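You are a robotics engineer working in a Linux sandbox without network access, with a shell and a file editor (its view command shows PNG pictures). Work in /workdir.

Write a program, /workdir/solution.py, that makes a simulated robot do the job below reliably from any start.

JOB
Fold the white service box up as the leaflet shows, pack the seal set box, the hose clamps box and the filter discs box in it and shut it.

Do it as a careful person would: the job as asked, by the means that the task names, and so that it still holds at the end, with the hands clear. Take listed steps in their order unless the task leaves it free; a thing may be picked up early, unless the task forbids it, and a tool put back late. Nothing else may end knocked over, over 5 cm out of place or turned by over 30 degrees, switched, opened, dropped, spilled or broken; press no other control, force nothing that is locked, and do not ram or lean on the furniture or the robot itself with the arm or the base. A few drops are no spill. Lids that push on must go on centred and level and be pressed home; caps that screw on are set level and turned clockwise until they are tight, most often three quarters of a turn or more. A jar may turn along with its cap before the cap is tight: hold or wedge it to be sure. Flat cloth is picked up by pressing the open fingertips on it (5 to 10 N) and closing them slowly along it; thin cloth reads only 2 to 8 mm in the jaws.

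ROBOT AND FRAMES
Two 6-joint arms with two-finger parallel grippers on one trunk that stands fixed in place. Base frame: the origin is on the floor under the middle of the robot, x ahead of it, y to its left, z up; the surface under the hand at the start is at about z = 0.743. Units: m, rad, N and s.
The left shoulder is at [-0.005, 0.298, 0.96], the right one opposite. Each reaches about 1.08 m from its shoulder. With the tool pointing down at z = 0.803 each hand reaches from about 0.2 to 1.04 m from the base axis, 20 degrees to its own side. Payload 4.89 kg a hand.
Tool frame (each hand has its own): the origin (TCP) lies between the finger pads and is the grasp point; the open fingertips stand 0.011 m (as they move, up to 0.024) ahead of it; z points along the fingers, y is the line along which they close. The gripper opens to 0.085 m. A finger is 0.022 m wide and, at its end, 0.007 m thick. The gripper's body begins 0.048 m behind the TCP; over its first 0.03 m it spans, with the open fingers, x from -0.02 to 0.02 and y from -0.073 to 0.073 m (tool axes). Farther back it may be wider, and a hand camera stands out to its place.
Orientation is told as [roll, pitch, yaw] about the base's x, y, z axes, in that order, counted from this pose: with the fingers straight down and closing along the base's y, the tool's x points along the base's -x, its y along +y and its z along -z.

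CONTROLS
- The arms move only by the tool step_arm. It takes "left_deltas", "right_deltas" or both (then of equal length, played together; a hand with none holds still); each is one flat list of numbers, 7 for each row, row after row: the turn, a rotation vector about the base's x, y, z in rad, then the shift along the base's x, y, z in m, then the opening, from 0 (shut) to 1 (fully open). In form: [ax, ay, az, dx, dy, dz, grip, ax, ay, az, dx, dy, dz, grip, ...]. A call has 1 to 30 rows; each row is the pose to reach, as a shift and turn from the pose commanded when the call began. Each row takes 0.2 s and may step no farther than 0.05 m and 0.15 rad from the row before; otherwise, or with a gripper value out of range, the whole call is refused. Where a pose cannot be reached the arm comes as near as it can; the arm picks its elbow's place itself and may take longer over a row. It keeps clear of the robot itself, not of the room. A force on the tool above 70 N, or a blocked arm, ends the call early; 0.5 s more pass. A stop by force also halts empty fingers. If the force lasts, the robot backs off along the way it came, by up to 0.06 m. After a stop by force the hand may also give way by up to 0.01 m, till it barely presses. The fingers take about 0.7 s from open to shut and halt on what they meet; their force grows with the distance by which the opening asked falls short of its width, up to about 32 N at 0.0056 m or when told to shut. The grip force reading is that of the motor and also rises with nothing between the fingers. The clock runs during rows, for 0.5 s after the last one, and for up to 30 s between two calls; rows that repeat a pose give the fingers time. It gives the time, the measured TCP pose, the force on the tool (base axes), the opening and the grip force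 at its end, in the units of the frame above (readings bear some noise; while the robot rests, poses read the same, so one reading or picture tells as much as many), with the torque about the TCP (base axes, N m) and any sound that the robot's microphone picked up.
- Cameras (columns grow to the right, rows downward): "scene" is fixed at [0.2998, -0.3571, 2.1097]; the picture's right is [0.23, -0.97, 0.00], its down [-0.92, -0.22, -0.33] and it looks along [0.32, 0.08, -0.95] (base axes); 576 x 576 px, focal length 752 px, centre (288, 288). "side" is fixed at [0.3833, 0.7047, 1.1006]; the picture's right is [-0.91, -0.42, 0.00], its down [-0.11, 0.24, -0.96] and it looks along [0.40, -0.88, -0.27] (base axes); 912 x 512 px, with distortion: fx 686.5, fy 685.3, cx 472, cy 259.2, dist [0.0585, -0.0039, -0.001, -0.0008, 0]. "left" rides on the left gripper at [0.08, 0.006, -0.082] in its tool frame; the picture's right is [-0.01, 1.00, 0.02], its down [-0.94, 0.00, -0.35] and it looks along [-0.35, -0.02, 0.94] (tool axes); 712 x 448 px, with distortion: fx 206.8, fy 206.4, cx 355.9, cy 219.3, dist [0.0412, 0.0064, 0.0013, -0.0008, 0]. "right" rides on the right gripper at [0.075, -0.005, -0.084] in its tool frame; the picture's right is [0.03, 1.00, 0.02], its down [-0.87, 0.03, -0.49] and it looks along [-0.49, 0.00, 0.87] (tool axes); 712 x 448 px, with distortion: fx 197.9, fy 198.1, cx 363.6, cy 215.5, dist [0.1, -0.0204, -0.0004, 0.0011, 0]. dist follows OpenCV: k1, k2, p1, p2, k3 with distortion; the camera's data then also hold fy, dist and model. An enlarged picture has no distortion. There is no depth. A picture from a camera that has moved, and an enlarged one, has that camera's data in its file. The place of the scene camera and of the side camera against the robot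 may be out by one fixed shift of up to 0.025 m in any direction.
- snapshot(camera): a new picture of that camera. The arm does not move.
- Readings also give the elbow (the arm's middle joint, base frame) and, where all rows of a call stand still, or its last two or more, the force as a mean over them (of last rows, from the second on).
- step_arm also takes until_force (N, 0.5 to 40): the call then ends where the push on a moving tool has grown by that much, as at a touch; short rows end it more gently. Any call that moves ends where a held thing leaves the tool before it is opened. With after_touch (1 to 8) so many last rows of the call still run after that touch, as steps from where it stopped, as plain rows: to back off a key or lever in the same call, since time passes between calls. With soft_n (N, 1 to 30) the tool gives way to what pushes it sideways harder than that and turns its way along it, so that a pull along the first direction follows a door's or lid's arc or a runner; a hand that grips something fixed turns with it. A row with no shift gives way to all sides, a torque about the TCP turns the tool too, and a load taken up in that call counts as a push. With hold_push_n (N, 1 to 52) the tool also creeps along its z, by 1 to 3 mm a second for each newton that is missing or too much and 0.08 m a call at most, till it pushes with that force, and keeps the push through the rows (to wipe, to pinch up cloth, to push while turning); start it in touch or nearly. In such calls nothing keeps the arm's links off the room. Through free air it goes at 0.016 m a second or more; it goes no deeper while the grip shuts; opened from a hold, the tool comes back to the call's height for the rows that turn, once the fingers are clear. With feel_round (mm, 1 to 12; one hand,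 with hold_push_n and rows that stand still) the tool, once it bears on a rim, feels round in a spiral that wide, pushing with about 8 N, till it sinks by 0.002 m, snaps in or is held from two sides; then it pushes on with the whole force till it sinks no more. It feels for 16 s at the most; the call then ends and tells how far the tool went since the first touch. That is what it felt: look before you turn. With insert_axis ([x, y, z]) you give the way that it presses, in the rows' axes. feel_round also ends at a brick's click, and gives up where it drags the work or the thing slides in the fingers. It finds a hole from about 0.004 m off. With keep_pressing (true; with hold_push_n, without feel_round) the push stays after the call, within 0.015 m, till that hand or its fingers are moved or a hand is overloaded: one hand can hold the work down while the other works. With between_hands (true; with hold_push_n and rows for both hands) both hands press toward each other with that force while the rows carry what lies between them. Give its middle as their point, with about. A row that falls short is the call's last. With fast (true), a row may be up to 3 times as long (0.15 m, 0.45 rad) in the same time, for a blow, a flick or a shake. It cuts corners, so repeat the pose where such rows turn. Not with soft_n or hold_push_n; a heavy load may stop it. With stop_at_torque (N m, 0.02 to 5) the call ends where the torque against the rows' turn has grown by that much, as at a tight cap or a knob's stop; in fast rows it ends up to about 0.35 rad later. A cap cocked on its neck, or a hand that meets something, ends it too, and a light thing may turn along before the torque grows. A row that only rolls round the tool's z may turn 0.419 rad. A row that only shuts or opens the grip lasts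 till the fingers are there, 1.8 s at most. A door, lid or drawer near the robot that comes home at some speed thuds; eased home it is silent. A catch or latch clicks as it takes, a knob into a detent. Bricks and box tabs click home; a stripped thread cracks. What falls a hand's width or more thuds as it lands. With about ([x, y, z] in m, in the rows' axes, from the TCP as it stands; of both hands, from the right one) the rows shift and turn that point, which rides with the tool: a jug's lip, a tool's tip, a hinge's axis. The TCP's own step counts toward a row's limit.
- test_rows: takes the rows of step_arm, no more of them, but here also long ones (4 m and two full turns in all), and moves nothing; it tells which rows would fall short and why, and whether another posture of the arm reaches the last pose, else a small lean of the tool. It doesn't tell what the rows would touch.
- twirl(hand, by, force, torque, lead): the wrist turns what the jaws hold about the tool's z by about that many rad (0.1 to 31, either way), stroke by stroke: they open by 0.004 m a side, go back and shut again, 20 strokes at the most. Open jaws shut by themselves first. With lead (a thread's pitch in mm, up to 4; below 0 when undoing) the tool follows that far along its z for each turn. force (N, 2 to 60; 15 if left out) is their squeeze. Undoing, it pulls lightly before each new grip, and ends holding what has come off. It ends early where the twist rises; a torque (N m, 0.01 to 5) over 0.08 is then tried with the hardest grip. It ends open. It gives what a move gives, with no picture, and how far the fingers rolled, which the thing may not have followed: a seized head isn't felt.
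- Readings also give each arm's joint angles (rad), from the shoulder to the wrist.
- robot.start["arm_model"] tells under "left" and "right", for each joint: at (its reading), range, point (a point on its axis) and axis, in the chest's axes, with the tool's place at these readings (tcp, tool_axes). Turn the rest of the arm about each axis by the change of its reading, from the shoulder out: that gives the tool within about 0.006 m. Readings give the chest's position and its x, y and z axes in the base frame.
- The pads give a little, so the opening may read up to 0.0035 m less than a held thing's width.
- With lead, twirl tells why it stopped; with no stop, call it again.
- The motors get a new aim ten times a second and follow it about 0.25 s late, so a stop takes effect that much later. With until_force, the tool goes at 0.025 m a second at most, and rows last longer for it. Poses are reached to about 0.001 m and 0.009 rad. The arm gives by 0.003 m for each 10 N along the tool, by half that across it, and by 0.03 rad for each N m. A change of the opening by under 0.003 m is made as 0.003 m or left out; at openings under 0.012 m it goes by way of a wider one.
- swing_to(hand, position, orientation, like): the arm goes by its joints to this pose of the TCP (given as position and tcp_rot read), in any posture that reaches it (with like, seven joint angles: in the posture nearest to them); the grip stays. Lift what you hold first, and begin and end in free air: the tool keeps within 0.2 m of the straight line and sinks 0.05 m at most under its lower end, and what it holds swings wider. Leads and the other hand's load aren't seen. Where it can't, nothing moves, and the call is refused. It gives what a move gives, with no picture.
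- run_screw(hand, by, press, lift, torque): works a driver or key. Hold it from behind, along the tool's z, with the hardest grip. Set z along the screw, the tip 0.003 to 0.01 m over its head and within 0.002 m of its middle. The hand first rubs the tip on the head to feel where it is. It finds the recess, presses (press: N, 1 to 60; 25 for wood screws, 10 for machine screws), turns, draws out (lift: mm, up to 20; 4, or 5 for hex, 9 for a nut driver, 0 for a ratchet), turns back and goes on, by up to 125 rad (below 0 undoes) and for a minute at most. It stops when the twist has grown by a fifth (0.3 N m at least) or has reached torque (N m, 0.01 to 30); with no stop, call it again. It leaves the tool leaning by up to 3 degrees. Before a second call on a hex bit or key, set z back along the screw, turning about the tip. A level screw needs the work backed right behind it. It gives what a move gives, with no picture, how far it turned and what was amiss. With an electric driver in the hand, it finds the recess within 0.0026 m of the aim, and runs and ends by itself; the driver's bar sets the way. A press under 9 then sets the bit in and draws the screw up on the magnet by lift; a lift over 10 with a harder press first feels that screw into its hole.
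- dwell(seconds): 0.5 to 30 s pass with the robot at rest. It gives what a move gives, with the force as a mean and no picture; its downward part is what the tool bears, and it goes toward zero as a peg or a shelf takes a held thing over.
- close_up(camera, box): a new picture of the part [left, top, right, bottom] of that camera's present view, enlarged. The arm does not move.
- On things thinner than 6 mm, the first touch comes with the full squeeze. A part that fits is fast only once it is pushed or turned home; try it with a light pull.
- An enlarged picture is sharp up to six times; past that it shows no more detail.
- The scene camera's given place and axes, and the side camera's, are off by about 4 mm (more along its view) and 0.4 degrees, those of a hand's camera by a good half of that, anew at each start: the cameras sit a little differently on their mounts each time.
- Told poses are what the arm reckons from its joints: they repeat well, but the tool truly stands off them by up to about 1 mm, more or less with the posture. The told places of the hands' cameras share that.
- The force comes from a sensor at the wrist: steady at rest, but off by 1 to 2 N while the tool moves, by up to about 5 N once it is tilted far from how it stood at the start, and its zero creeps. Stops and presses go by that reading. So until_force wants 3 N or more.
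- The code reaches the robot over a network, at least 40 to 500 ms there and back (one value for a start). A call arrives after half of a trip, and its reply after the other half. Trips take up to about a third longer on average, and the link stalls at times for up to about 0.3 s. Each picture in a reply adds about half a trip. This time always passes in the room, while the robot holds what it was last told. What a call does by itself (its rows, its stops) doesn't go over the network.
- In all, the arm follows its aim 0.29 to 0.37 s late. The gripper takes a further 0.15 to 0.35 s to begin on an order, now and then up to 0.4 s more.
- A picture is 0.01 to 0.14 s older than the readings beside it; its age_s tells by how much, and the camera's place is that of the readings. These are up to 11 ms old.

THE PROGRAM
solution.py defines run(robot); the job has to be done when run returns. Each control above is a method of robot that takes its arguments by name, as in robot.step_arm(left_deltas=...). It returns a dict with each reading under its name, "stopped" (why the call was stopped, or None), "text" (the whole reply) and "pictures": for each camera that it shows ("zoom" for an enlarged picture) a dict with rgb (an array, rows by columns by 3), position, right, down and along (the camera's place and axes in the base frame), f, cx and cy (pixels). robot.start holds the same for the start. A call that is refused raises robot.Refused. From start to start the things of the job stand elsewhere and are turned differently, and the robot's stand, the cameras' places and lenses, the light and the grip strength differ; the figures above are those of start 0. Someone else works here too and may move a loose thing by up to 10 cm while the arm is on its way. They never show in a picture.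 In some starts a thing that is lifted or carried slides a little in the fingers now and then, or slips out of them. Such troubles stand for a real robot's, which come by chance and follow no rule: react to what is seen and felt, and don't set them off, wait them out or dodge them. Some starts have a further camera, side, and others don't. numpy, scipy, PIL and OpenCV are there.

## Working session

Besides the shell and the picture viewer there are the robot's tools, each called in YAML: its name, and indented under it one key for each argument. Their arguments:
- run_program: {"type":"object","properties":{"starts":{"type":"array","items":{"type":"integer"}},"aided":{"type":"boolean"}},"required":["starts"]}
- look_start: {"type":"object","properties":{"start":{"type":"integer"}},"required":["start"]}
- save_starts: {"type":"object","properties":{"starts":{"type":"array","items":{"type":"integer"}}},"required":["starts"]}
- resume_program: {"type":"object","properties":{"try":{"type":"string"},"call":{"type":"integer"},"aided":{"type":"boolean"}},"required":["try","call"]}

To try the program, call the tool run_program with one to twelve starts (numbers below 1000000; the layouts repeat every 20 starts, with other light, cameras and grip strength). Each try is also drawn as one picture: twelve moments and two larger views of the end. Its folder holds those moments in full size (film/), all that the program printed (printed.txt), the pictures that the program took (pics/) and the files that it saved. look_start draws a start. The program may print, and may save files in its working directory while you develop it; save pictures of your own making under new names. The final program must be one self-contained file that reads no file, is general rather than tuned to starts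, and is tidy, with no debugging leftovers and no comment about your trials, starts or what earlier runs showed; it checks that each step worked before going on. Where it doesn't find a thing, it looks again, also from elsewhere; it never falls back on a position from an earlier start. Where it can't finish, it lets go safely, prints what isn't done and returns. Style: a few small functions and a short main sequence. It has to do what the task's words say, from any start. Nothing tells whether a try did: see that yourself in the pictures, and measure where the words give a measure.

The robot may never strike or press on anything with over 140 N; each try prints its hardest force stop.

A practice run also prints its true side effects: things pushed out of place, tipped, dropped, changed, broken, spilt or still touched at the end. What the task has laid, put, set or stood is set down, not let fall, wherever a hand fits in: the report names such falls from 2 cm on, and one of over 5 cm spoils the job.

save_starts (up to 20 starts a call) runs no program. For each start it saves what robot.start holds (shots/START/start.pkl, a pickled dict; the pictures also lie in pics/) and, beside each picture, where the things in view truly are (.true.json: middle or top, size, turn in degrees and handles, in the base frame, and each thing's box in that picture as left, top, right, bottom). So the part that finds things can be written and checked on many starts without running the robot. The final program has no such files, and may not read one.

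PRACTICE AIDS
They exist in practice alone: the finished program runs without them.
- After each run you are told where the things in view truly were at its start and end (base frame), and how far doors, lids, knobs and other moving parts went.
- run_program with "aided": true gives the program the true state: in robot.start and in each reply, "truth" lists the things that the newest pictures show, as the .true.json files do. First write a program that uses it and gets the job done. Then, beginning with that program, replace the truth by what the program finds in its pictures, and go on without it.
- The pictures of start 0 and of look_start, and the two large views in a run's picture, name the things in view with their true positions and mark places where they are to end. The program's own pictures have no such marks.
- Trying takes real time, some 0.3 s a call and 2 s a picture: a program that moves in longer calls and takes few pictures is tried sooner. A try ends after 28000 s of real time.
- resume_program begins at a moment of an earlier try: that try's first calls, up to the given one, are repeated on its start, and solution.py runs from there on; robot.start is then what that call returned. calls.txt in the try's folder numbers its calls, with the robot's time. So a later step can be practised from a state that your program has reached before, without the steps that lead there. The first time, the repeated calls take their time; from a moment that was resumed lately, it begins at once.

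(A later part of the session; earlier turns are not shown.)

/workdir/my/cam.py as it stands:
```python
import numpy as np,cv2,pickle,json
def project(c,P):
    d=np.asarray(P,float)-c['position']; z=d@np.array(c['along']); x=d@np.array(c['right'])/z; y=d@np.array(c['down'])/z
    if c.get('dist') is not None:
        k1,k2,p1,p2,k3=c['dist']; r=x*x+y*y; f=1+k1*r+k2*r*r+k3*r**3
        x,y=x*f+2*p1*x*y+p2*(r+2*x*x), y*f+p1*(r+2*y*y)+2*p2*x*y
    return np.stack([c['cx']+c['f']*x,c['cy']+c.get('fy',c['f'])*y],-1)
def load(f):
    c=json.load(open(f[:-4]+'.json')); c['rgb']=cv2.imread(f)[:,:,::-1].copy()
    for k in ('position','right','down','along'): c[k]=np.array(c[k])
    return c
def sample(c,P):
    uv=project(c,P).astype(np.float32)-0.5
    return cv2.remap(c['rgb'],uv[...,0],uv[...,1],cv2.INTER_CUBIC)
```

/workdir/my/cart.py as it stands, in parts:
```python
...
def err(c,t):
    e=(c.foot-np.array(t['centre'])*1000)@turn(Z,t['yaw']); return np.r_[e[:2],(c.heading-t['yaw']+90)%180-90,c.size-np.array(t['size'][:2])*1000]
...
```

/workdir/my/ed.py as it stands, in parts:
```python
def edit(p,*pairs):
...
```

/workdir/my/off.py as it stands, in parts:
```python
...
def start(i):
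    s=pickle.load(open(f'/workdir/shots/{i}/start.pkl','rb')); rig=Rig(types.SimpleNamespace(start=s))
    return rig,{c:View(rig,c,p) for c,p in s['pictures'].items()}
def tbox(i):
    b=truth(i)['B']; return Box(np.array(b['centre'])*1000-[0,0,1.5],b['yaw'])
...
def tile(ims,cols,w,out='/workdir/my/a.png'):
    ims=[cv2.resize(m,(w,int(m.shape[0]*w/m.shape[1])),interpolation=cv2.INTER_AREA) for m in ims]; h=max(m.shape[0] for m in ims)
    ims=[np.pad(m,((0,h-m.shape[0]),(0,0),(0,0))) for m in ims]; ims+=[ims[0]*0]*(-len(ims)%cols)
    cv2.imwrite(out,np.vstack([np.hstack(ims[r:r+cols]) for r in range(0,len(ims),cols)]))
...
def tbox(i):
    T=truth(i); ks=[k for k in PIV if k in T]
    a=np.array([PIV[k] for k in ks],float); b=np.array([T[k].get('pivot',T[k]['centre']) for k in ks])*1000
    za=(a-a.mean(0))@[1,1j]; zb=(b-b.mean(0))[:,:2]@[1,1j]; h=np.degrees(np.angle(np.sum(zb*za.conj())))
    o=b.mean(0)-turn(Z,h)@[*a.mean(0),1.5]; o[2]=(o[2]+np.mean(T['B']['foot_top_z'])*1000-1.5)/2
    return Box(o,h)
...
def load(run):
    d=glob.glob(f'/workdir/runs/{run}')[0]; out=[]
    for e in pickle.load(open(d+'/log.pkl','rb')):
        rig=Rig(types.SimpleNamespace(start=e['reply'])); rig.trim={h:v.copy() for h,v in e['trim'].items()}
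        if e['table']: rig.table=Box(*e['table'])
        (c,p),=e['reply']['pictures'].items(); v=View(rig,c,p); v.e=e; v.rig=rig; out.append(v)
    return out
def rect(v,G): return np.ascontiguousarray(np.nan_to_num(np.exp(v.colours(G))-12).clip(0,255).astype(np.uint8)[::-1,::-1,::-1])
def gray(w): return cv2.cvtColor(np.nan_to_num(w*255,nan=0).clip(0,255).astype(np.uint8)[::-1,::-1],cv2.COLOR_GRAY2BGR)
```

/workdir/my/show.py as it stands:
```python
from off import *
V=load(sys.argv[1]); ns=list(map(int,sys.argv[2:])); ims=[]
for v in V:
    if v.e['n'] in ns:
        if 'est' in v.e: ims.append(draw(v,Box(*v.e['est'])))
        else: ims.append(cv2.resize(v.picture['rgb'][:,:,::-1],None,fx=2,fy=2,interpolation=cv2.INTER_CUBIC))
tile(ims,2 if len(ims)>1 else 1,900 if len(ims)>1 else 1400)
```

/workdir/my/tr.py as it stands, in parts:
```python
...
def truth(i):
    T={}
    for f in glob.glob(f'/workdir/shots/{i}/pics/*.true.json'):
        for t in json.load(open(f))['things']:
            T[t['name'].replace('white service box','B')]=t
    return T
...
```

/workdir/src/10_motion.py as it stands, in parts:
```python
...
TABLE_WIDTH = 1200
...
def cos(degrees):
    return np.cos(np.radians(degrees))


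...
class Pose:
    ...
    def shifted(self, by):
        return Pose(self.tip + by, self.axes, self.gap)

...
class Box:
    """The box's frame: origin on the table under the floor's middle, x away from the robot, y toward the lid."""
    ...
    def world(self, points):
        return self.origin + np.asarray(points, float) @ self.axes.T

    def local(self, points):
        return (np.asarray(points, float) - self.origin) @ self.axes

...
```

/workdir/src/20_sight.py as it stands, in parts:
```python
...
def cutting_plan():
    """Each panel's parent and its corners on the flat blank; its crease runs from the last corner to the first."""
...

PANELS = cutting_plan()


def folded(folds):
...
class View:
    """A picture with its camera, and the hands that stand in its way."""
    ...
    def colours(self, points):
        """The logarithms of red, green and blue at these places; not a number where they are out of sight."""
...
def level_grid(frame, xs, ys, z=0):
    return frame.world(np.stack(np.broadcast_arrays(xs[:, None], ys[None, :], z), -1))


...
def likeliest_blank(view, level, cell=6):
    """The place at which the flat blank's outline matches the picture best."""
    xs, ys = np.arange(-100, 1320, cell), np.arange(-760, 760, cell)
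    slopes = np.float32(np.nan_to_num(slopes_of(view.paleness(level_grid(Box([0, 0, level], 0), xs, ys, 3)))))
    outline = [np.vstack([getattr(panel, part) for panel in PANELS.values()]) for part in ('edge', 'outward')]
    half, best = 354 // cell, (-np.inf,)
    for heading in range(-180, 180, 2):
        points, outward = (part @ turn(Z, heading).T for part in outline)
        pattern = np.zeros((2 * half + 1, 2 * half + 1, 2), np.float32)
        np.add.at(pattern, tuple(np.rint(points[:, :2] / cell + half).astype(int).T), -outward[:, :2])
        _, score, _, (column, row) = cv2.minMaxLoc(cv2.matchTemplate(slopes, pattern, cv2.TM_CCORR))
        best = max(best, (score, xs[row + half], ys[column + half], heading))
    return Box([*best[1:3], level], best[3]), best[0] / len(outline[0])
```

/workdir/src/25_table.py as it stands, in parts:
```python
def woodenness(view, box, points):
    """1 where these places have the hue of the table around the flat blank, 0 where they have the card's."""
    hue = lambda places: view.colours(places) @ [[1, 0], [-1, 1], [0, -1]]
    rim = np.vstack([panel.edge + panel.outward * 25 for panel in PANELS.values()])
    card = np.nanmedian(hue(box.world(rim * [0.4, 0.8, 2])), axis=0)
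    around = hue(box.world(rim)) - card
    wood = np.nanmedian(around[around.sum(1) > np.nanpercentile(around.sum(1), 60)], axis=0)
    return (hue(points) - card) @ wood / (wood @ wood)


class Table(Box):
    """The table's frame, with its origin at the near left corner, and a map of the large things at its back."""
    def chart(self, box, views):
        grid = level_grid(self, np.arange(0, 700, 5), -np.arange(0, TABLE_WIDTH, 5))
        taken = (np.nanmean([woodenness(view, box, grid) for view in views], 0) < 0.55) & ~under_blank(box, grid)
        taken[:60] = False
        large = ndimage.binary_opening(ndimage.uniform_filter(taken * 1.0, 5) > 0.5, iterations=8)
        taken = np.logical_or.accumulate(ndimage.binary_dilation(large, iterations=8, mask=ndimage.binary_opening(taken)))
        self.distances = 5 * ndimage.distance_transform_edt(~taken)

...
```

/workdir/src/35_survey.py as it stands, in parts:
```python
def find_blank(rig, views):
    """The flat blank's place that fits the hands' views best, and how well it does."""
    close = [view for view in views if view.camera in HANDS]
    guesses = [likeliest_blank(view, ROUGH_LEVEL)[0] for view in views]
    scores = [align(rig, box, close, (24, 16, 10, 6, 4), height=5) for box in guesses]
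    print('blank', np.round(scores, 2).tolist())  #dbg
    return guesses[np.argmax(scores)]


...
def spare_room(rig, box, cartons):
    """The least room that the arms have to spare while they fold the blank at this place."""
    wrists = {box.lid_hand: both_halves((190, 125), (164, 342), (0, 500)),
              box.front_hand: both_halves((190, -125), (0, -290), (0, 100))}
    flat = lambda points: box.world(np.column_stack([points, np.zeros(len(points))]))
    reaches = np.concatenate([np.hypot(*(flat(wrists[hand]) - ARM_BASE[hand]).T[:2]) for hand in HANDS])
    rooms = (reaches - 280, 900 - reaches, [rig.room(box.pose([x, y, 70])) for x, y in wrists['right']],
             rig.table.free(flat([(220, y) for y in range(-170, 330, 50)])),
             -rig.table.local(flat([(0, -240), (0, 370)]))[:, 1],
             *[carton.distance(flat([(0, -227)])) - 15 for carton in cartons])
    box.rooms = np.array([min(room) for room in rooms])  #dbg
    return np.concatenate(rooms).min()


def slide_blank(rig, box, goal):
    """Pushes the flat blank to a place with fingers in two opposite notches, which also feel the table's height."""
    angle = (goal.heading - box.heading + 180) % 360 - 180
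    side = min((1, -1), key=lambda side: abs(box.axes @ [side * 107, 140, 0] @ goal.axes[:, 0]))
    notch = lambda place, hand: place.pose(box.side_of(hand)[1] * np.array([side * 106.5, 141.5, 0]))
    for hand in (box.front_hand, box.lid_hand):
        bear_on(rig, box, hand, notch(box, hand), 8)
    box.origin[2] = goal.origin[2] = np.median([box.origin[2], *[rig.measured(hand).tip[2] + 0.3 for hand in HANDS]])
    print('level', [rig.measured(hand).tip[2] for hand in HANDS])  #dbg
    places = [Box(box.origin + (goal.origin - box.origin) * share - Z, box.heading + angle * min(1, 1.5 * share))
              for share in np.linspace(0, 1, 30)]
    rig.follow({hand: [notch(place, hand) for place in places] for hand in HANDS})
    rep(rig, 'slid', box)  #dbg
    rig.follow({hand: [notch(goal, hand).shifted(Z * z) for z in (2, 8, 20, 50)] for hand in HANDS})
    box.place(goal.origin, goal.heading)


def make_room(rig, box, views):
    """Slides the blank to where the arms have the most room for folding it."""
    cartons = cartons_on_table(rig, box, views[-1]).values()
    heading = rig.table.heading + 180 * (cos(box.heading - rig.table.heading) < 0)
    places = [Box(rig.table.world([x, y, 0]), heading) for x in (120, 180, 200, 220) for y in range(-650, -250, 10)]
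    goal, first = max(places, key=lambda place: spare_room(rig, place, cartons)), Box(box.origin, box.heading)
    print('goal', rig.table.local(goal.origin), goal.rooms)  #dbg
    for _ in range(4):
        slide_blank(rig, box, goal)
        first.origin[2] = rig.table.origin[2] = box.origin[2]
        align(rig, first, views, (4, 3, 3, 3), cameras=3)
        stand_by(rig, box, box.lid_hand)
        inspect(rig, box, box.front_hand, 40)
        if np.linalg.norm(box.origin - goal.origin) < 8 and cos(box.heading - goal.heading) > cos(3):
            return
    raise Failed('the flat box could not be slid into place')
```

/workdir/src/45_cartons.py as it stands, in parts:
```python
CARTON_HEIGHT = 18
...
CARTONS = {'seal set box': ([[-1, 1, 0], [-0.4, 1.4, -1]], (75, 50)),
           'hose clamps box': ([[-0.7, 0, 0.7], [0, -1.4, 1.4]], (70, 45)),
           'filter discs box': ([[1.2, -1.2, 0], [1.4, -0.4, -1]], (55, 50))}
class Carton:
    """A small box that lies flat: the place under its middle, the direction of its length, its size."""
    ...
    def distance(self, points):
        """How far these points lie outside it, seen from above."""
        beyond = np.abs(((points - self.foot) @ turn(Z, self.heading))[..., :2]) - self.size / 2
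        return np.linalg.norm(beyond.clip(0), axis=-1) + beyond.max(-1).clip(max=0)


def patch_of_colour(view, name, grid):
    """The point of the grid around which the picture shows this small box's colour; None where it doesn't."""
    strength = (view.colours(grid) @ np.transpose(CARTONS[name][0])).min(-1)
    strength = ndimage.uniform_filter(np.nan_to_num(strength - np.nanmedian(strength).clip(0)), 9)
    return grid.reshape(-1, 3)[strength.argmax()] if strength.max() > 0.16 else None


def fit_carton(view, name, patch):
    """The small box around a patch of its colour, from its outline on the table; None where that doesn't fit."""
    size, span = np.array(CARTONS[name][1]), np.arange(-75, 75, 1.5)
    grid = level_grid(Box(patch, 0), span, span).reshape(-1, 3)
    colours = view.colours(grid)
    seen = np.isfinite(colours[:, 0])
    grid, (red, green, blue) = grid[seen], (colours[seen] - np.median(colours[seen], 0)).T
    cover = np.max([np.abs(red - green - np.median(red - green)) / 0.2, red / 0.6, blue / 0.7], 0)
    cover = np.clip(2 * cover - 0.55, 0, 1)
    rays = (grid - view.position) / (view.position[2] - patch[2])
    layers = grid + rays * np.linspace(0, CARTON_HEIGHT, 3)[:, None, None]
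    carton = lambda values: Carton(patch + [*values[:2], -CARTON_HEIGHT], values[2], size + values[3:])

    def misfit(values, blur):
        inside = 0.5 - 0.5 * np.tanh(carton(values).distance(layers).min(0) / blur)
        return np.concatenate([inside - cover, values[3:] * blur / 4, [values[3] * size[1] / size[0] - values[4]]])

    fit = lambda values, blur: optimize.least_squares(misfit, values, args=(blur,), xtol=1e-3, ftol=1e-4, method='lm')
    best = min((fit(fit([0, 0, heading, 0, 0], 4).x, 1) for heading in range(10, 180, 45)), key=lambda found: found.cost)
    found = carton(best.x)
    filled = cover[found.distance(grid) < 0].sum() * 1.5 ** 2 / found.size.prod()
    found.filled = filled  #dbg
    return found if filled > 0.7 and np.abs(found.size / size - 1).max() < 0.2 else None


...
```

```bash
cd /workdir && for d in runs/05[0-5]_*; do echo -n "$(basename $d):$(wc -l < $d/calls.txt) "; done; python3 -c "
import pickle; t=pickle.load(open('my/tables.pkl','rb')); print(type(t), list(t.items())[:2] if isinstance(t,dict) else t[:2])"; cat my/tr.py
```

```text
050_start26:105 051_start30:328 051_start31:361 052_start31:256 053_start31:258 054_start30:161 055_start30:162 <class 'dict'> [(0, (array([666.69014604, 484.59232599, 743.25      ]), np.float64(-13.0))), (1, (array([318.95703337, 426.87783941, 739.25      ]), np.float64(-4.5)))]
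import json,glob,numpy as np,pickle
def truth(i):
    T={}
    for f in glob.glob(f'/workdir/shots/{i}/pics/*.true.json'):
        for t in json.load(open(f))['things']:
            T[t['name'].replace('white service box','B')]=t
    return T
if __name__=='__main__':
    names=set()
    for i in range(20):
        T=truth(i); names|=set(T)
        s=pickle.load(open(f'/workdir/shots/{i}/start.pkl','rb'))
        b=T['B']
        print(i,b['centre'],b['size'],b['yaw'],T.get('B inside',{}).get('size'),[ (T[n]['centre'][:2],[int(1000*x) for x in T[n]['size']]) for n in ('seal set box','hose clamps box','filter discs box') if n in T])
    print(names)
    for i in (0,4,15):
        T=truth(i); b=T['B']; y=np.radians(b['yaw']); R=np.array([[np.cos(y),-np.sin(y),0],[np.sin(y),np.cos(y),0],[0,0,1]])
        L=lambda p:np.round((np.array(p)-b['centre'])@R*1000).astype(int).tolist()
        for n,t in sorted(T.items()):
            if 'pivot' in t: print(n,'c',L(t['centre']),'p',L(t['pivot']),'ax',np.round(np.array(t['axis'])@R,1),[L(h) for h in t.get('handles',[])],t['shut_open'],t['now'])
```

```bash
cd /workdir && for d in runs/04[5-9]_*; do echo -n "$(basename $d):$(wc -l < $d/calls.txt) "; done; cat > my/goal.py <<'EOF'
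import sys,os; sys.path.insert(0,'/workdir/my')
from off import *
TB=pickle.load(open('/workdir/my/tables.pkl','rb'))
OUT=np.vstack([p.edge for p in PANELS.values()])
for i in range(20):
    rig,views=start(i); box=tbox(i); T=Table(*TB[i]); rig.table=T
    rs=[r for r in sorted(glob.glob('/workdir/runs/0[4-6]*')) if int(r.split('start')[1])%20==i and os.path.exists(r+'/log.pkl') and 'agreed' in open(r+'/printed.txt').read()]
    V=load(os.path.basename(rs[-1]))[:9] if rs else list(views.values())
    V=[v for v in V if 'true' not in getattr(v,'e',{})]
    T.chart(box,V); tr=truth(i)
    cartons=[Carton(np.array(tr[n]['centre'])*1000,tr[n]['yaw'],np.array(tr[n]['size'][:2])*1000) for n in CARTONS if n in tr]
    heading=T.heading+180*(cos(box.heading-T.heading)<0)
    places=[Box(T.world([x,y,0]),heading) for x in (120,180,200,220) for y in range(-650,-250,10)]
    gap=lambda p:min(c.distance(p.world(OUT)).min() for c in cartons)
    R=[spare_room(rig,p,cartons) for p in places]
    g=places[np.argmax(R)]; g2=places[np.argmax([min(r,gap(p)) for r,p in zip(R,places)])]
    print(i,len(rs),len(cartons),T.local(box.origin)[:2].round(),round(box.heading-T.heading),'gap0 %.0f'%gap(box),'|',T.local(g.origin)[:2],g.rooms[:5].round(),'gap %.0f'%gap(g),'|',*([T.local(g2.origin)[:2],g2.rooms[:5].round(),'gap %.0f'%gap(g2)] if g2 is not g else []))
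EOF
python3 my/goal.py
```

```text
045_start1:177 045_start15:17 045_start16:53 045_start7:17 046_start0:78 046_start1:101 046_start15:190 046_start16:194 047_start1:61 048_start16:131 049_start20:32 049_start21:29 049_start22:30 049_start23:45 049_start24:31 049_start25:29 049_start26:31 049_start27:29 049_start28:30 049_start29:29 0 3 3 [ 155. -616.] -19 gap0 68 | [ 120. -390.] [231.  11. 120.  55.  20.] gap 267 |
1 4 3 [ 173. -507.] -21 gap0 146 | [ 180. -500.] [ 21. 182.  82.  25. 130.] gap 126 |
2 1 3 [ 260. -619.] 3 gap0 23 | [ 120. -460.] [137. 104.  88. 120.  90.] gap 150 |
3 1 3 [ 120. -532.] 5 gap0 35 | [ 120. -530.] [137.  24.  21.  40. 160.] gap 33 |
4 3 3 [ 123. -545.] 21 gap0 66 | [ 180. -560.] [  4.  26.   2.   0. 190.] gap 59 |
5 1 3 [ 197. -563.] -23 gap0 46 | [ 120. -490.] [ 44.  57.  45.  62. 120.] gap 93 |
6 1 3 [ 177. -569.] 12 gap0 36 | [ 120. -480.] [134.  99.  69.  65. 110.] gap 135 |
7 3 3 [ 188. -620.] 16 gap0 16 | [ 120. -650.] [ 49.  14.  13.  75. 280.] gap -9 | [ 120. -590.] [ -0.  28.  63.  75. 220.] gap 1
8 2 3 [ 140. -553.] -17 gap0 78 | [ 180. -560.] [  9.  29.   2.   0. 190.] gap 27 |
9 1 3 [ 171. -585.] 31 gap0 48 | [ 120. -450.] [124. 105.  75.  81.  80.] gap 154 |
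10 1 3 [ 139. -631.] -23 gap0 37 | [ 120. -430.] [ 86.  80. 121.  52.  60.] gap 175 |
11 3 3 [ 231. -585.] -21 gap0 10 | [ 120. -560.] [  3.  37.   5.  92. 190.] gap 82 |
12 1 3 [ 246. -660.] -10 gap0 45 | [ 120. -450.] [ 72.  64.  69. 105.  80.] gap 235 |
13 1 3 [ 220. -566.] -10 gap0 89 | [ 120. -560.] [ 94.  -4.  -0. 115. 190.] gap 90 |
14 1 3 [ 165. -566.] -34 gap0 38 | [ 120. -490.] [108. 128.  59.  57. 120.] gap 115 |
15 3 3 [ 237. -480.] 158 gap0 44 | [ 200. -340.] [ 15.  46.   9.  10. 100.] gap 182 |
16 2 3 [ 129. -537.] -7 gap0 5 | [ 180. -490.] [ 19.  32.  78.  40. 120.] gap 55 |
17 0 3 [ 156. -625.] 24 gap0 19 | [ 120. -530.] [ 62.  43.  33.  11. 160.] gap 70 |
18 0 3 [ 172. -576.] 31 gap0 23 | [ 120. -450.] [189.  61.  87.  60.  80.] gap 98 |
19 1 3 [ 179. -558.] -6 gap0 49 | [ 120. -520.] [216.  25.  30. 105. 150.] gap 90 |
```

```bash
cd /workdir && cat > /tmp/e.py <<'EOF'
import sys; sys.path.insert(0,'/workdir/my'); from ed import edit
edit('20_sight.py',("PANELS = cutting_plan()\n","PANELS = cutting_plan()\nOUTLINE, OUTWARD = (np.vstack([getattr(panel, part) for panel in PANELS.values()]) for part in ('edge', 'outward'))\n"),
 ("    outline = [np.vstack([getattr(panel, part) for panel in PANELS.values()]) for part in ('edge', 'outward')]\n",""),
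 ("for part in outline)","for part in (OUTLINE, OUTWARD))"),
 ("    return Box([*best[1:3], level], best[3]), best[0] / len(outline[0])","    return Box([*best[1:3], level], best[3])"))
edit('25_table.py',("np.vstack([panel.edge + panel.outward * 25 for panel in PANELS.values()])","OUTLINE + OUTWARD * 25"))
edit('35_survey.py',("ROUGH_LEVEL)[0]","ROUGH_LEVEL)"),
 ("*[carton.distance(flat([(0, -227)])) - 15 for carton in cartons])","*[carton.distance(flat([(0, -242), *OUTLINE[:, :2]])) for carton in cartons])"),
 ("    places = [Box(box.origin + (goal.origin - box.origin) * share - Z,","    way = goal.origin - box.origin\n    way += 5 * way / (np.linalg.norm(way) + 2)\n    places = [Box(box.origin + way * share - Z,"),
 ("notch(goal, hand).shifted(Z * z) for z in (2, 8, 20, 50)","notch(places[-1], hand).shifted(Z * z) for z in (3, 9, 20, 50)"),
 ("goal.origin) < 8 and","goal.origin) < 10 and"))
EOF
python3 /tmp/e.py; grep -v '^ *$' runs/060_start28/printed.txt | tail -42 | cut -c1-230
```

```text
   push 1.4 2.6 [-8.6  2.1  4.2]
[198] first t=562 FL [-10.7   3.8   1.6] FR [-2.1 -0.9 29. ] sR=89 wL=21 wR=95 B=([0.559, 0.157, 0.787], 9.0, 28)
   push 1.4 3.1 [-8.8  2.8  4. ]
[202] end t=574 FL [ 0.1 -1.   4.7] FR [-2.  -0.6 29.2] wL=160
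[206] look fit 0.76 moved [0.9 0.1] err [-0.1  0.7] 0.1 wing-1 90/94
   push -1.5 4.1 [-0.1  9.2  3.1]
[212] first t=600 FL [ 1.5 10.6  1.2] FR [-2.2 -1.2 29.1] wL=94 flap=22 B=([0.559, 0.157, 0.786], 9.0, 28)
   push -1.5 4.1 [0.5 9.6 2.7]
[215] end t=610 FL [0.3 2.1 3.1] FR [-2.3 -1.  29.2] flap=106
[219] look fit 0.61 moved [0.2 3.6] err [-0.   4.4] -0.0 flap 63/61
[226] look fit 0.69 moved [ 0.7 -3.6] err [-0.5  0.3] -0.2 floor 1/0 back 26/27 lid 6/5
[229] look fit 0.54 moved [-1.6 -1.5] err [-2.1 -1.2] -0.6
[233] seal s [-1.4  0.9 -0.2  3.3 -0.3] [ 0.1 -0.2 -0.4  0.9  0.4] lean 35 skew 0 cost 27 27
50.8:1.6 50.7:2.0 50.6:2.2 50.5:2.3 50.4:2.6 50.3:2.0 50.2:1.9 50.1:2.4 50.0:2.0 49.9:2.4    ! 263 stopped in row 2 (right hand): the held thing left the tool; the commanded pose is now the measured one
49.8:2.5 49.7:2.3 49.6:2.9    grip 52.4 49.6 0.0516 2.9
   put True [ 200.  -800.1   10.8] [-0.1 -1.6  0.2] 2.5
[273] look fit 0.63 moved [0.2 0.6] err [-1.9 -0.7] -0.4
[277] seal s [-1.1  0.7 -0.4  5.4  3.5] [-0.6  0.2 -0.4  0.9  1.3] lean 0 skew 0 cost 0 0
[322] look fit 0.62 moved [0.2 0.6] err [-1.7 -0.1] -0.3
[326] seal s [-0.8  1.2  0.8  2.   2.7] None lean 0 skew 0 cost 0 0
[330] seal s [-0.9  1.1  1.   1.9  2.6] None lean 0 skew 0 cost 0 0
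[334] seal s [-0.5  1.3  1.   1.9  2.5] None lean 0 skew 0 cost 0 0
[342] seal s [-0.7  1.4  1.1  1.8  1.6] None lean 0 skew 0 cost 0 0
The try to pack the seal set box broke off: the seal set box does not stay in sight.
[347] look fit 0.57 moved [-0.1 -0.1] err [-1.8 -0.2] -0.4
[351] seal s [-0.5  1.2  1.2  2.   2.7] None lean 0 skew 0 cost 0 0
[355] seal s [-0.4  1.1  1.2  1.9  2.6] None lean 0 skew 0 cost 0 0
[367] seal s [-0.6  0.7 -0.   3.2  3.3] None lean 0 skew 0 cost 0 0
[379] seal s [-0.6  0.5  0.3  3.5  3.7] None lean 0 skew 0 cost 0 0
The try to pack the seal set box broke off: the seal set box does not stay in sight.
[384] look fit 0.54 moved [-0.2 -1.3] err [-2.1 -1.5] -0.5
[392] seal s [-0.7  1.7  1.   1.8  1.7] None lean 0 skew 0 cost 0 0
[400] seal s [-0.9  1.3  1.1  2.1  1.8] None lean 0 skew 0 cost 0 0
The try to pack the seal set box broke off: the seal set box was not found.
[415] look fit 0.55 moved [0.4 0.6] err [-1.6 -1. ] -0.4
[423] seal s [-0.8  1.3  1.   1.9  1.8] None lean 0 skew 0 cost 0 0
[427] seal s [-0.4  1.1  1.4  2.1  2.6] None lean 0 skew 0 cost 0 0
[435] seal s [-0.4  1.6  1.1  2.   1.9] None lean 0 skew 0 cost 0 0
[443] seal s [-0.6  1.4  1.1  1.8  1.7] None lean 0 skew 0 cost 0 0
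The try to pack the seal set box broke off: the seal set box does not stay in sight.
Stopped: could not pack the seal set box. Not done: pack the seal set box, pack the hose clamps box, pack the filter discs box, shut the lid.
[450] END t=1240 FL [ 0.6 -0.4  1.1] FR [-0.3 -0.4 -0.2] bw=27 lid=5 flap=60 B=([0.561, 0.149, 0.749], 9.0, 0)
```

```bash
cd /workdir && sed -n '258,284p;316,326p' runs/060_start28/calls.txt | cut -c1-200; cd my && python3 show.py 060_start28 275 277 324 326
```

```text
258 712.7 s step_arm
259 715.0 s step_arm
260 717.1 s step_arm
261 718.7 s step_arm
262 720.6 s step_arm
263 721.7 s step_arm
264 723.3 s step_arm
265 725.0 s step_arm
266 726.4 s step_arm
267 729.9 s step_arm
268 731.5 s step_arm
269 733.7 s step_arm
270 735.1 s step_arm
271 736.3 s step_arm
272 741.1 s step_arm
273 741.3 s snapshot
274 744.6 s step_arm
275 744.7 s snapshot
276 752.4 s step_arm
277 752.5 s snapshot
278 755.6 s step_arm
279 757.9 s step_arm
280 759.3 s step_arm
281 761.3 s step_arm
282 763.3 s step_arm
283 765.1 s step_arm
284 767.0 s step_arm
316 827.2 s step_arm
317 829.2 s step_arm
318 831.0 s step_arm
319 832.5 s step_arm
320 833.9 s step_arm
321 838.5 s step_arm
322 838.6 s snapshot
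323 841.9 s step_arm
324 842.1 s snapshot
325 849.9 s step_arm
326 850.0 s snapshot
```

View /workdir/my/a.png

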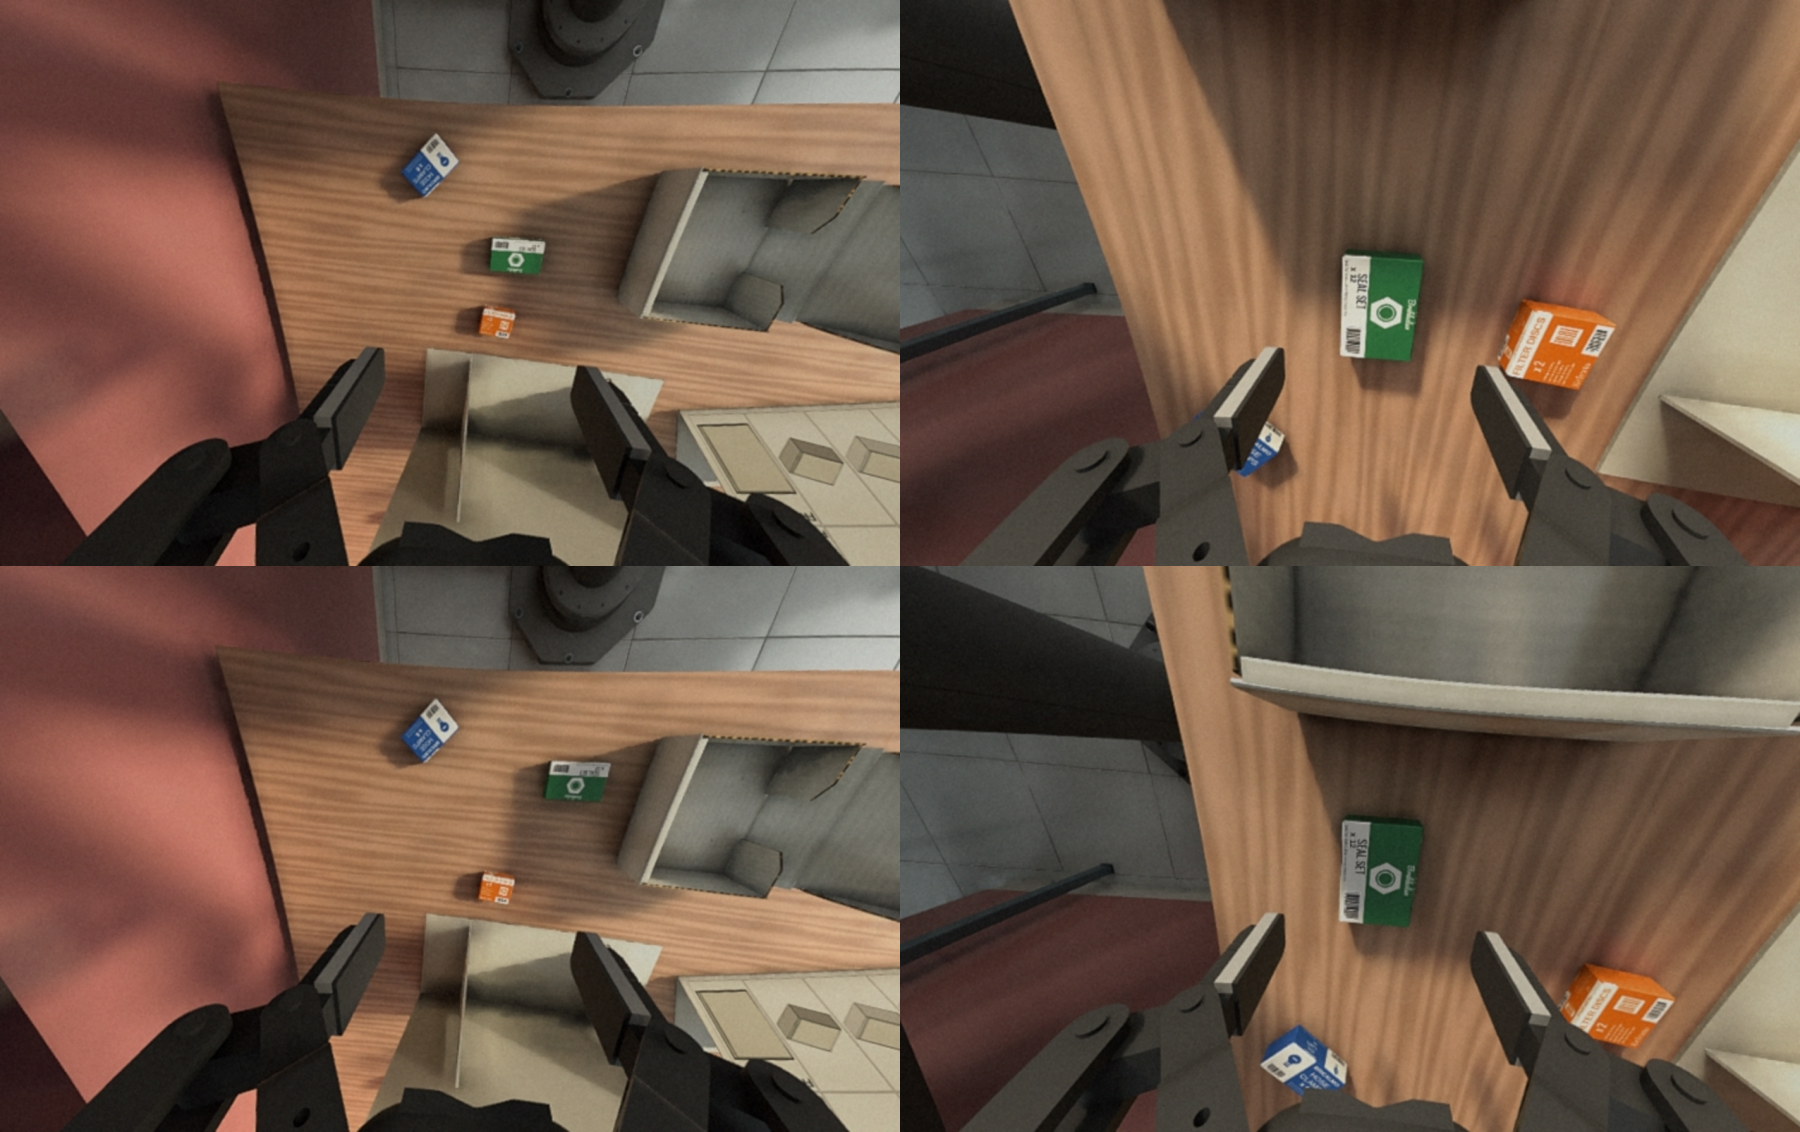

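```bash
cd /workdir && cat my/cart.py; cat > my/t3.py <<'EOF'
import sys; sys.path.insert(0,'/workdir/my')
from off import *
V=load('060_start28'); tb=[x.e['true'] for x in V if 'true' in x.e][-1]; box=Box(*tb[:2]); ims=[]
for v in V:
    if v.e['n'] not in (277,324,326,330,386,388,390): continue
    rig=v.rig; name='seal set box'
    grid = level_grid(rig.table, np.arange(-20, 520, 3), np.arange(20 - TABLE_WIDTH, -300, 3), CARTON_HEIGHT)
    s=(v.colours(grid) @ np.transpose(CARTONS[name][0])).min(-1); m=np.nanmedian(s)
    s2 = ndimage.uniform_filter(np.nan_to_num(s - m.clip(0)), 9)
    p=grid.reshape(-1,3)[s2.argmax()]
    c=fit_carton(v,name,p)
    print(v.e['n'],'median %.2f max %.2f'%(m,s2.max()),np.exp(v.colours(p[None]))-12,c and (c.size,c.filled))
EOF
python3 my/t3.py
```

```text
import sys,os; sys.path.insert(0,'/workdir/my')
from off import *
def err(c,t):
    e=(c.foot-np.array(t['centre'])*1000)@turn(Z,t['yaw']); return np.r_[e[:2],(c.heading-t['yaw']+90)%180-90,c.size-np.array(t['size'][:2])*1000]
if __name__=='__main__':
  for r in sys.argv[1:]:
    v=load(r)[-1]; T=v.rig.table; T.origin[2]=v.e['truth']['seal set box']['foot_top_z'][0]*1000; out=[]; t0=time.time()
    for k in CARTONS:
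        p=patch_of_colour(v,k,level_grid(T,np.arange(0,500,3),np.arange(-1170,-500,3),18)); c=p is not None and fit_carton(v,k,p)
        out.append('%s %.2f'%(err(c,v.e['truth'][k]),c.filled) if c else c)
    print(r,*out,'%.1fs'%(time.time()-t0))
277 median -0.26 max 0.68 [[42.1 95.5 54. ]] (array([78.9, 53.3]), np.float64(0.9908612271541855))
324 median -0.24 max 0.57 [[33.9 71.3 44.5]] (array([80. , 54.7]), np.float64(0.9884927836275363))
326 median -0.24 max 0.56 [[28.9 60.7 37.1]] None
330 median -0.24 max 0.56 [[28.2 59.3 37.6]] None
386 median -0.24 max 0.56 [[35.1 74.6 46.4]] None
388 median -0.24 max 0.58 [[33.  68.7 42. ]] None
390 median -0.23 max 0.51 [[38.8 78.  50.5]] (array([79.8, 53.7]), np.float64(0.9865100055330848))
```

```bash
cd /workdir && cat > my/cdata.py <<'EOF'
import sys,os; sys.path.insert(0,'/workdir/my')
from off import *
D=[]
for r in sorted(glob.glob('/workdir/runs/0[4-9]*')):
    if not os.path.exists(r+'/log.pkl') or int(os.path.basename(r)[:3])<49: continue
    try: V=load(os.path.basename(r))
    except Exception as e: continue
    seen=[]
    for v in V:
        if v.camera!='right' or 'true' in v.e or not v.e['table']: continue
        for k in CARTONS:
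            if k not in v.e['fresh']: continue
            t=v.e['truth'][k]; c=np.array(t['centre'])*1000
            if np.linalg.norm((c-np.array(v.e['truth']['B']['centre'])*1000)[:2])<100 or t.get('tilt',0)>5: continue
            if np.linalg.norm(v.position-c)>520 or not np.isfinite(v.colours(c[None]+Z*9)).all(): continue
            key=np.r_[v.position,c]
            if any(np.abs(key-s).max()<15 for s in seen): continue
            seen.append(key); D.append((os.path.basename(r),v.e['n'],k,t,v))
for d in D: d[4].__dict__.pop('e',None); d[4].__dict__.pop('rig',None)
pickle.dump([(*d[:4],{a:b for a,b in d[4].__dict__.items() if a!='logs'}) for d in D],open('/workdir/my/cdata.pkl','wb')); print(len(D),len({d[0].split('start')[1] for d in D}))
EOF
python3 my/cdata.py; cat > my/t4.py <<'EOF'
import sys,os; sys.path.insert(0,'/workdir/my')
from off import *
def data():
    for r,n,k,t,d in pickle.load(open('/workdir/my/cdata.pkl','rb')):
        v=View.__new__(View); v.__dict__.update(d); v.logs=np.log(cv2.GaussianBlur(v.picture['rgb'].astype(np.float32),(0,0),0.7)+12); yield r,n,k,t,v
if __name__=='__main__':
    ims=[]; done=set()
    for r,n,k,t,v in data():
        c=np.array(t['centre'])*1000; key=(r.split('start')[1],k if r[-2:]=='28' else 0,n if r[-2:]=='28' and k[0]=='s' else 0)
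        if key in done: continue
        done.add(key); c[2]=t['foot_top_z'][1]*1000; s=np.arange(-75,75,1.); G=level_grid(Box(c,0),s,s); col=v.colours(G); col-=np.nanmedian(col,(0,1))
        im=rect(v,G); cv2.putText(im,r[-2:],(2,14),0,.5,(255,255,255))
        ims.append(np.hstack([im,gray(.3+(col[...,2]-.8*col[...,0])),gray(.3+(col[...,1]-col[...,0])*2)]))
    tile(ims,4,450)
EOF
python3 my/t4.py
```

```text
233 17
```

View /workdir/my/a.png

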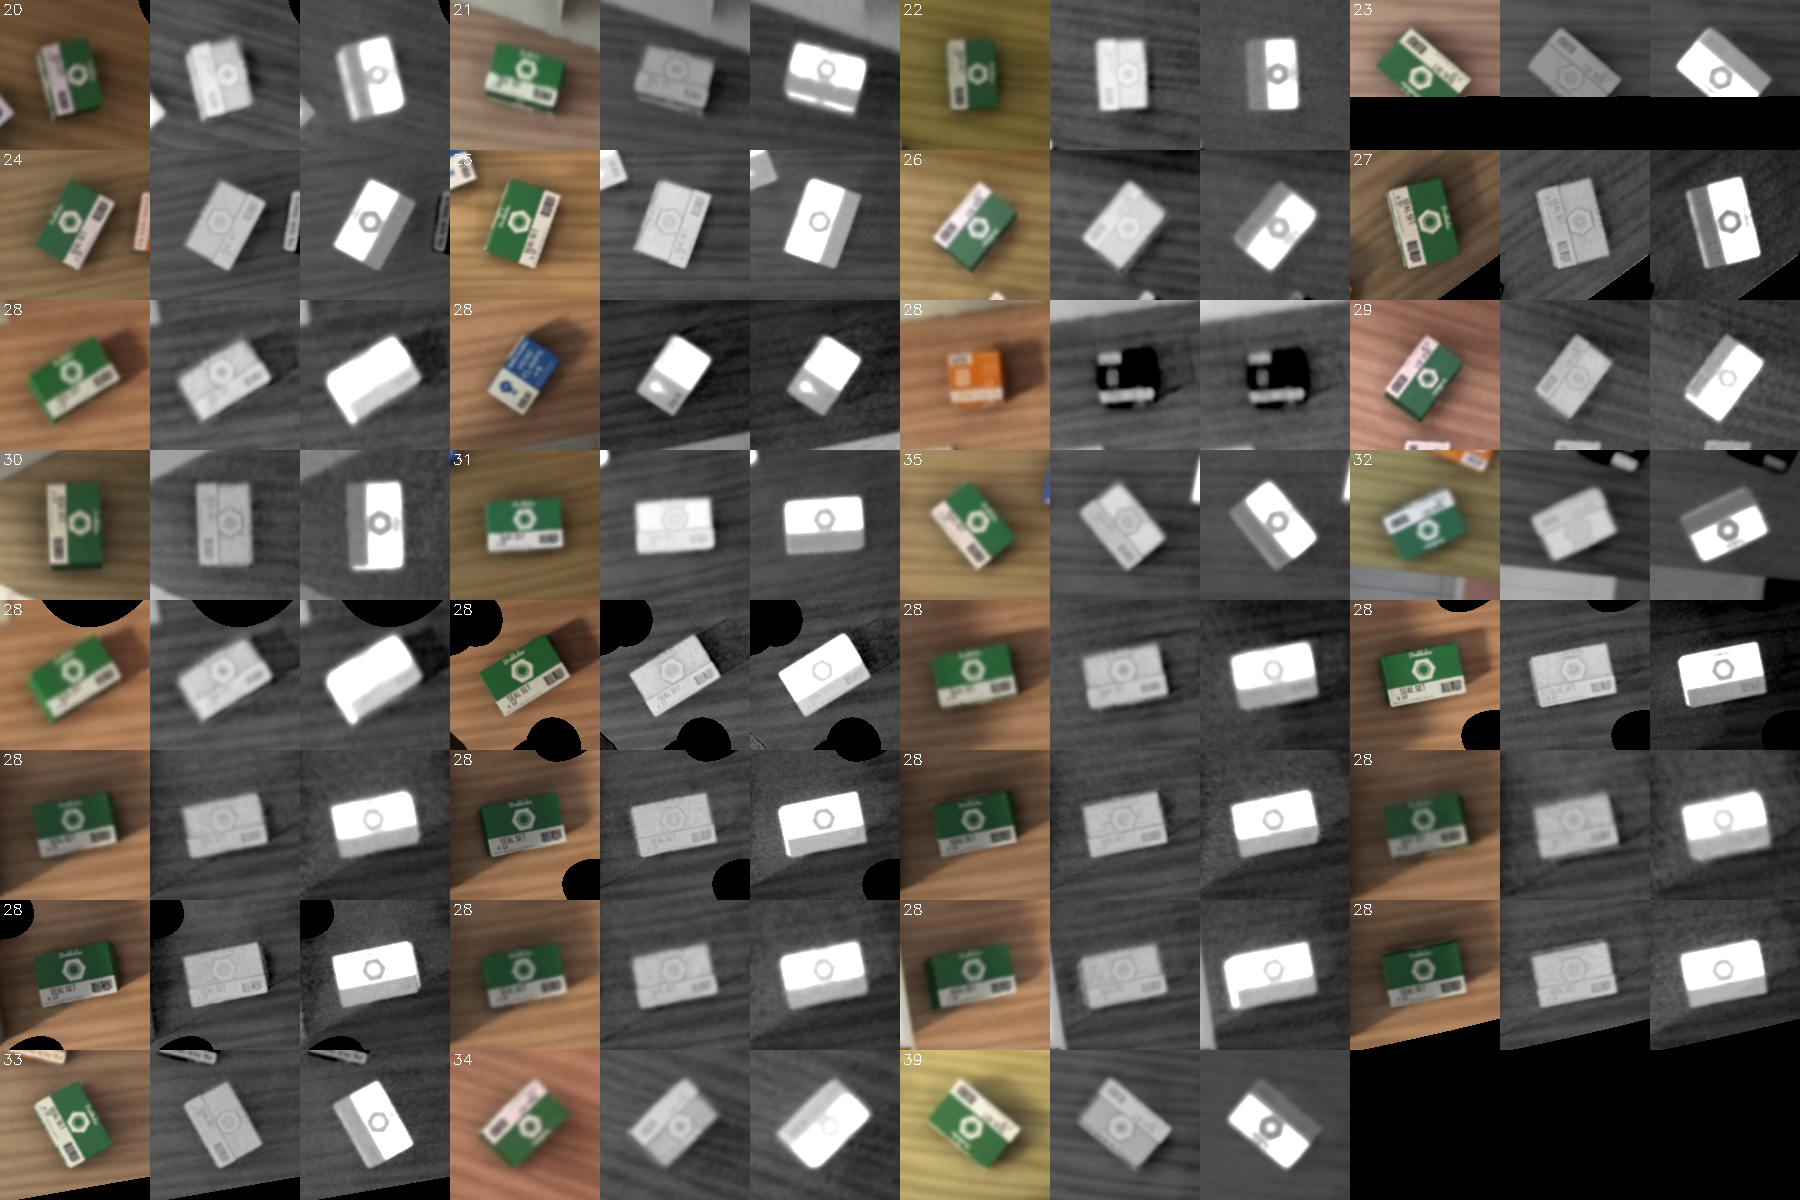

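```bash
cd /workdir && cat > my/t5.py <<'EOF'
import sys,os; sys.path.insert(0,'/workdir/my')
from t4 import *
from cart import err
E={}
for r,n,k,t,v in data():
    c=np.array(t['centre'])*1000; c[2]=t['foot_top_z'][0]*1000+18; s=np.arange(-90,90,3)
    p=patch_of_colour(v,k,level_grid(Box(c,0),s,s)); f=p is not None and fit_carton(v,k,p)
    near=np.linalg.norm(v.position-c)<260
    if not f: print(r,n,k,'near' if near else 'far',f); continue
    e=err(f,t)
    if k[0]=='f' and abs(e[2])>45: e=np.r_[e[:2],(e[2]+45)%90-45,f.size[::-1]-np.array(t['size'][:2])*1000]
    if np.abs(e[:3]).max()>5 or np.abs(e[3:]).max()>(4 if near else 9): print(r,n,k,'near' if near else 'far',e)
    E.setdefault((k,near),[]).append(np.r_[e,f.filled*10])
for k,e in sorted(E.items()): e=np.array(e); print(k[0][:6],k[1],len(e),'mean',e.mean(0),'sd',e.std(0),'minfill',e[:,-1].min().round(1))
EOF
export OMP_NUM_THREADS=1; python3 my/t5.py | tail -6 &
sleep 8; cat > /tmp/e.py <<'EOF'
import sys; sys.path.insert(0,'/workdir/my'); from ed import edit
edit('45_cartons.py',(("    colours = view.colours(grid)\n    seen","    rays ="),"""    hues = view.colours(grid) @ [[-0.8, 1], [0, -1], [1, 0]]
    seen = np.isfinite(hues[:, 0])
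    grid, unlike_table = grid[seen], np.abs(hues[seen] - np.median(hues[seen], 0)).max(1)
    cover = np.interp(unlike_table, [0.09, 0.27], [0, 1])
"""))
EOF
python3 /tmp/e.py; python3 my/t5.py > /tmp/new.txt; wait; echo; cat /tmp/new.txt
```

```text
filter False 48 mean [-0.1 -0.5  1.5  3.2  1.   9.2] sd [1.3 1.2 1.4 2.  1.5 0.6] minfill 7.8
filter True 33 mean [-0.4 -0.2  0.6  1.4 -0.   9.4] sd [1.2 0.8 0.7 1.5 1.3 0.6] minfill 7.7
hose c False 40 mean [ 0.1 -0.6 -0.5  1.   0.4  9.8] sd [1.4 1.2 1.1 2.  1.6 0.2] minfill 9.0
hose c True 30 mean [ 0.2 -0.1 -0.2 -0.1  0.3  9.7] sd [0.8 0.6 0.5 0.8 1.2 0.3] minfill 8.6
seal s False 41 mean [-0.2  0.8 -0.   2.6  1.5  9.8] sd [0.9 1.  0.5 1.3 1.6 0.2] minfill 8.4
seal s True 27 mean [0.1 0.4 0.  0.8 0.5 9.8] sd [0.5 0.6 0.4 0.8 1.5 0.1] minfill 9.6

051_start30 282 filter discs box near [-2.4 -0.9 -0.2  5.7  1.6]
051_start31 223 seal set box near [2.6 0.1 0.5 6.  2.6]
051_start31 259 hose clamps box near None
056_start20 232 seal set box near [ 0.9  2.5 -0.8  1.2  5.7]
056_start20 335 filter discs box near None
056_start24 308 hose clamps box near [-1.2 -0.  -0.1  4.4  1.6]
056_start24 382 filter discs box far [ 1.4 -0.9  5.2  0.6  0.2]
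056_start31 228 seal set box near [2.7 0.  0.4 7.  2.7]
056_start35 18 filter discs box far [-1.   0.1  8.1  6.9  3.8]
056_start35 288 hose clamps box near None
056_start35 353 filter discs box near [-0.9  0.2  0.4  4.8  3.6]
059_start24 306 hose clamps box near [-1.4 -0.1 -0.1  4.6  1.7]
059_start31 227 seal set box near [ 2.6 -0.1  0.4  6.1  2.6]
059_start32 315 filter discs box near None
059_start32 351 filter discs box far None
060_start21 296 filter discs box far None
060_start21 337 filter discs box near [-1.6 -1.2  0.1  4.6  1.1]
060_start28 18 filter discs box far [-4.5 -2.1  5.1  7.9  2.7]
060_start28 233 seal set box near [ 2.5 -0.4 -0.3  5.2  0.5]
060_start28 277 filter discs box near [0.1 0.1 1.1 4.2 0.2]
060_start28 326 filter discs box far None
060_start28 363 filter discs box far [ 0.2 -0.1  5.4  7.6  2.5]
060_start33 237 filter discs box far None
060_start33 243 hose clamps box far None
filter False 47 mean [-0.3 -0.6  1.5  3.6  1.6  8.5] sd [1.5 1.4 2.  2.2 1.8 0.6] minfill 7.2
filter True 33 mean [-0.7 -0.1  0.8  1.9  0.3  8.9] sd [1.7 0.8 0.8 1.6 1.5 0.6] minfill 7.5
hose c False 41 mean [ 0.  -0.5 -0.4  2.8  2.   9.8] sd [1.3 1.3 0.7 1.9 1.7 0.2] minfill 9.0
hose c True 29 mean [-0.   0.  -0.1  1.3  1.5  9.8] sd [0.9 0.8 0.6 1.3 1.3 0.2] minfill 9.1
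seal s False 45 mean [-0.2  0.2 -0.   1.5  0.9  9.8] sd [0.9 1.2 0.5 1.4 1.6 0.3] minfill 7.7
seal s True 29 mean [0.6 0.3 0.  1.3 0.8 9.8] sd [1.  0.7 0.4 2.2 1.9 0.1] minfill 9.6
```

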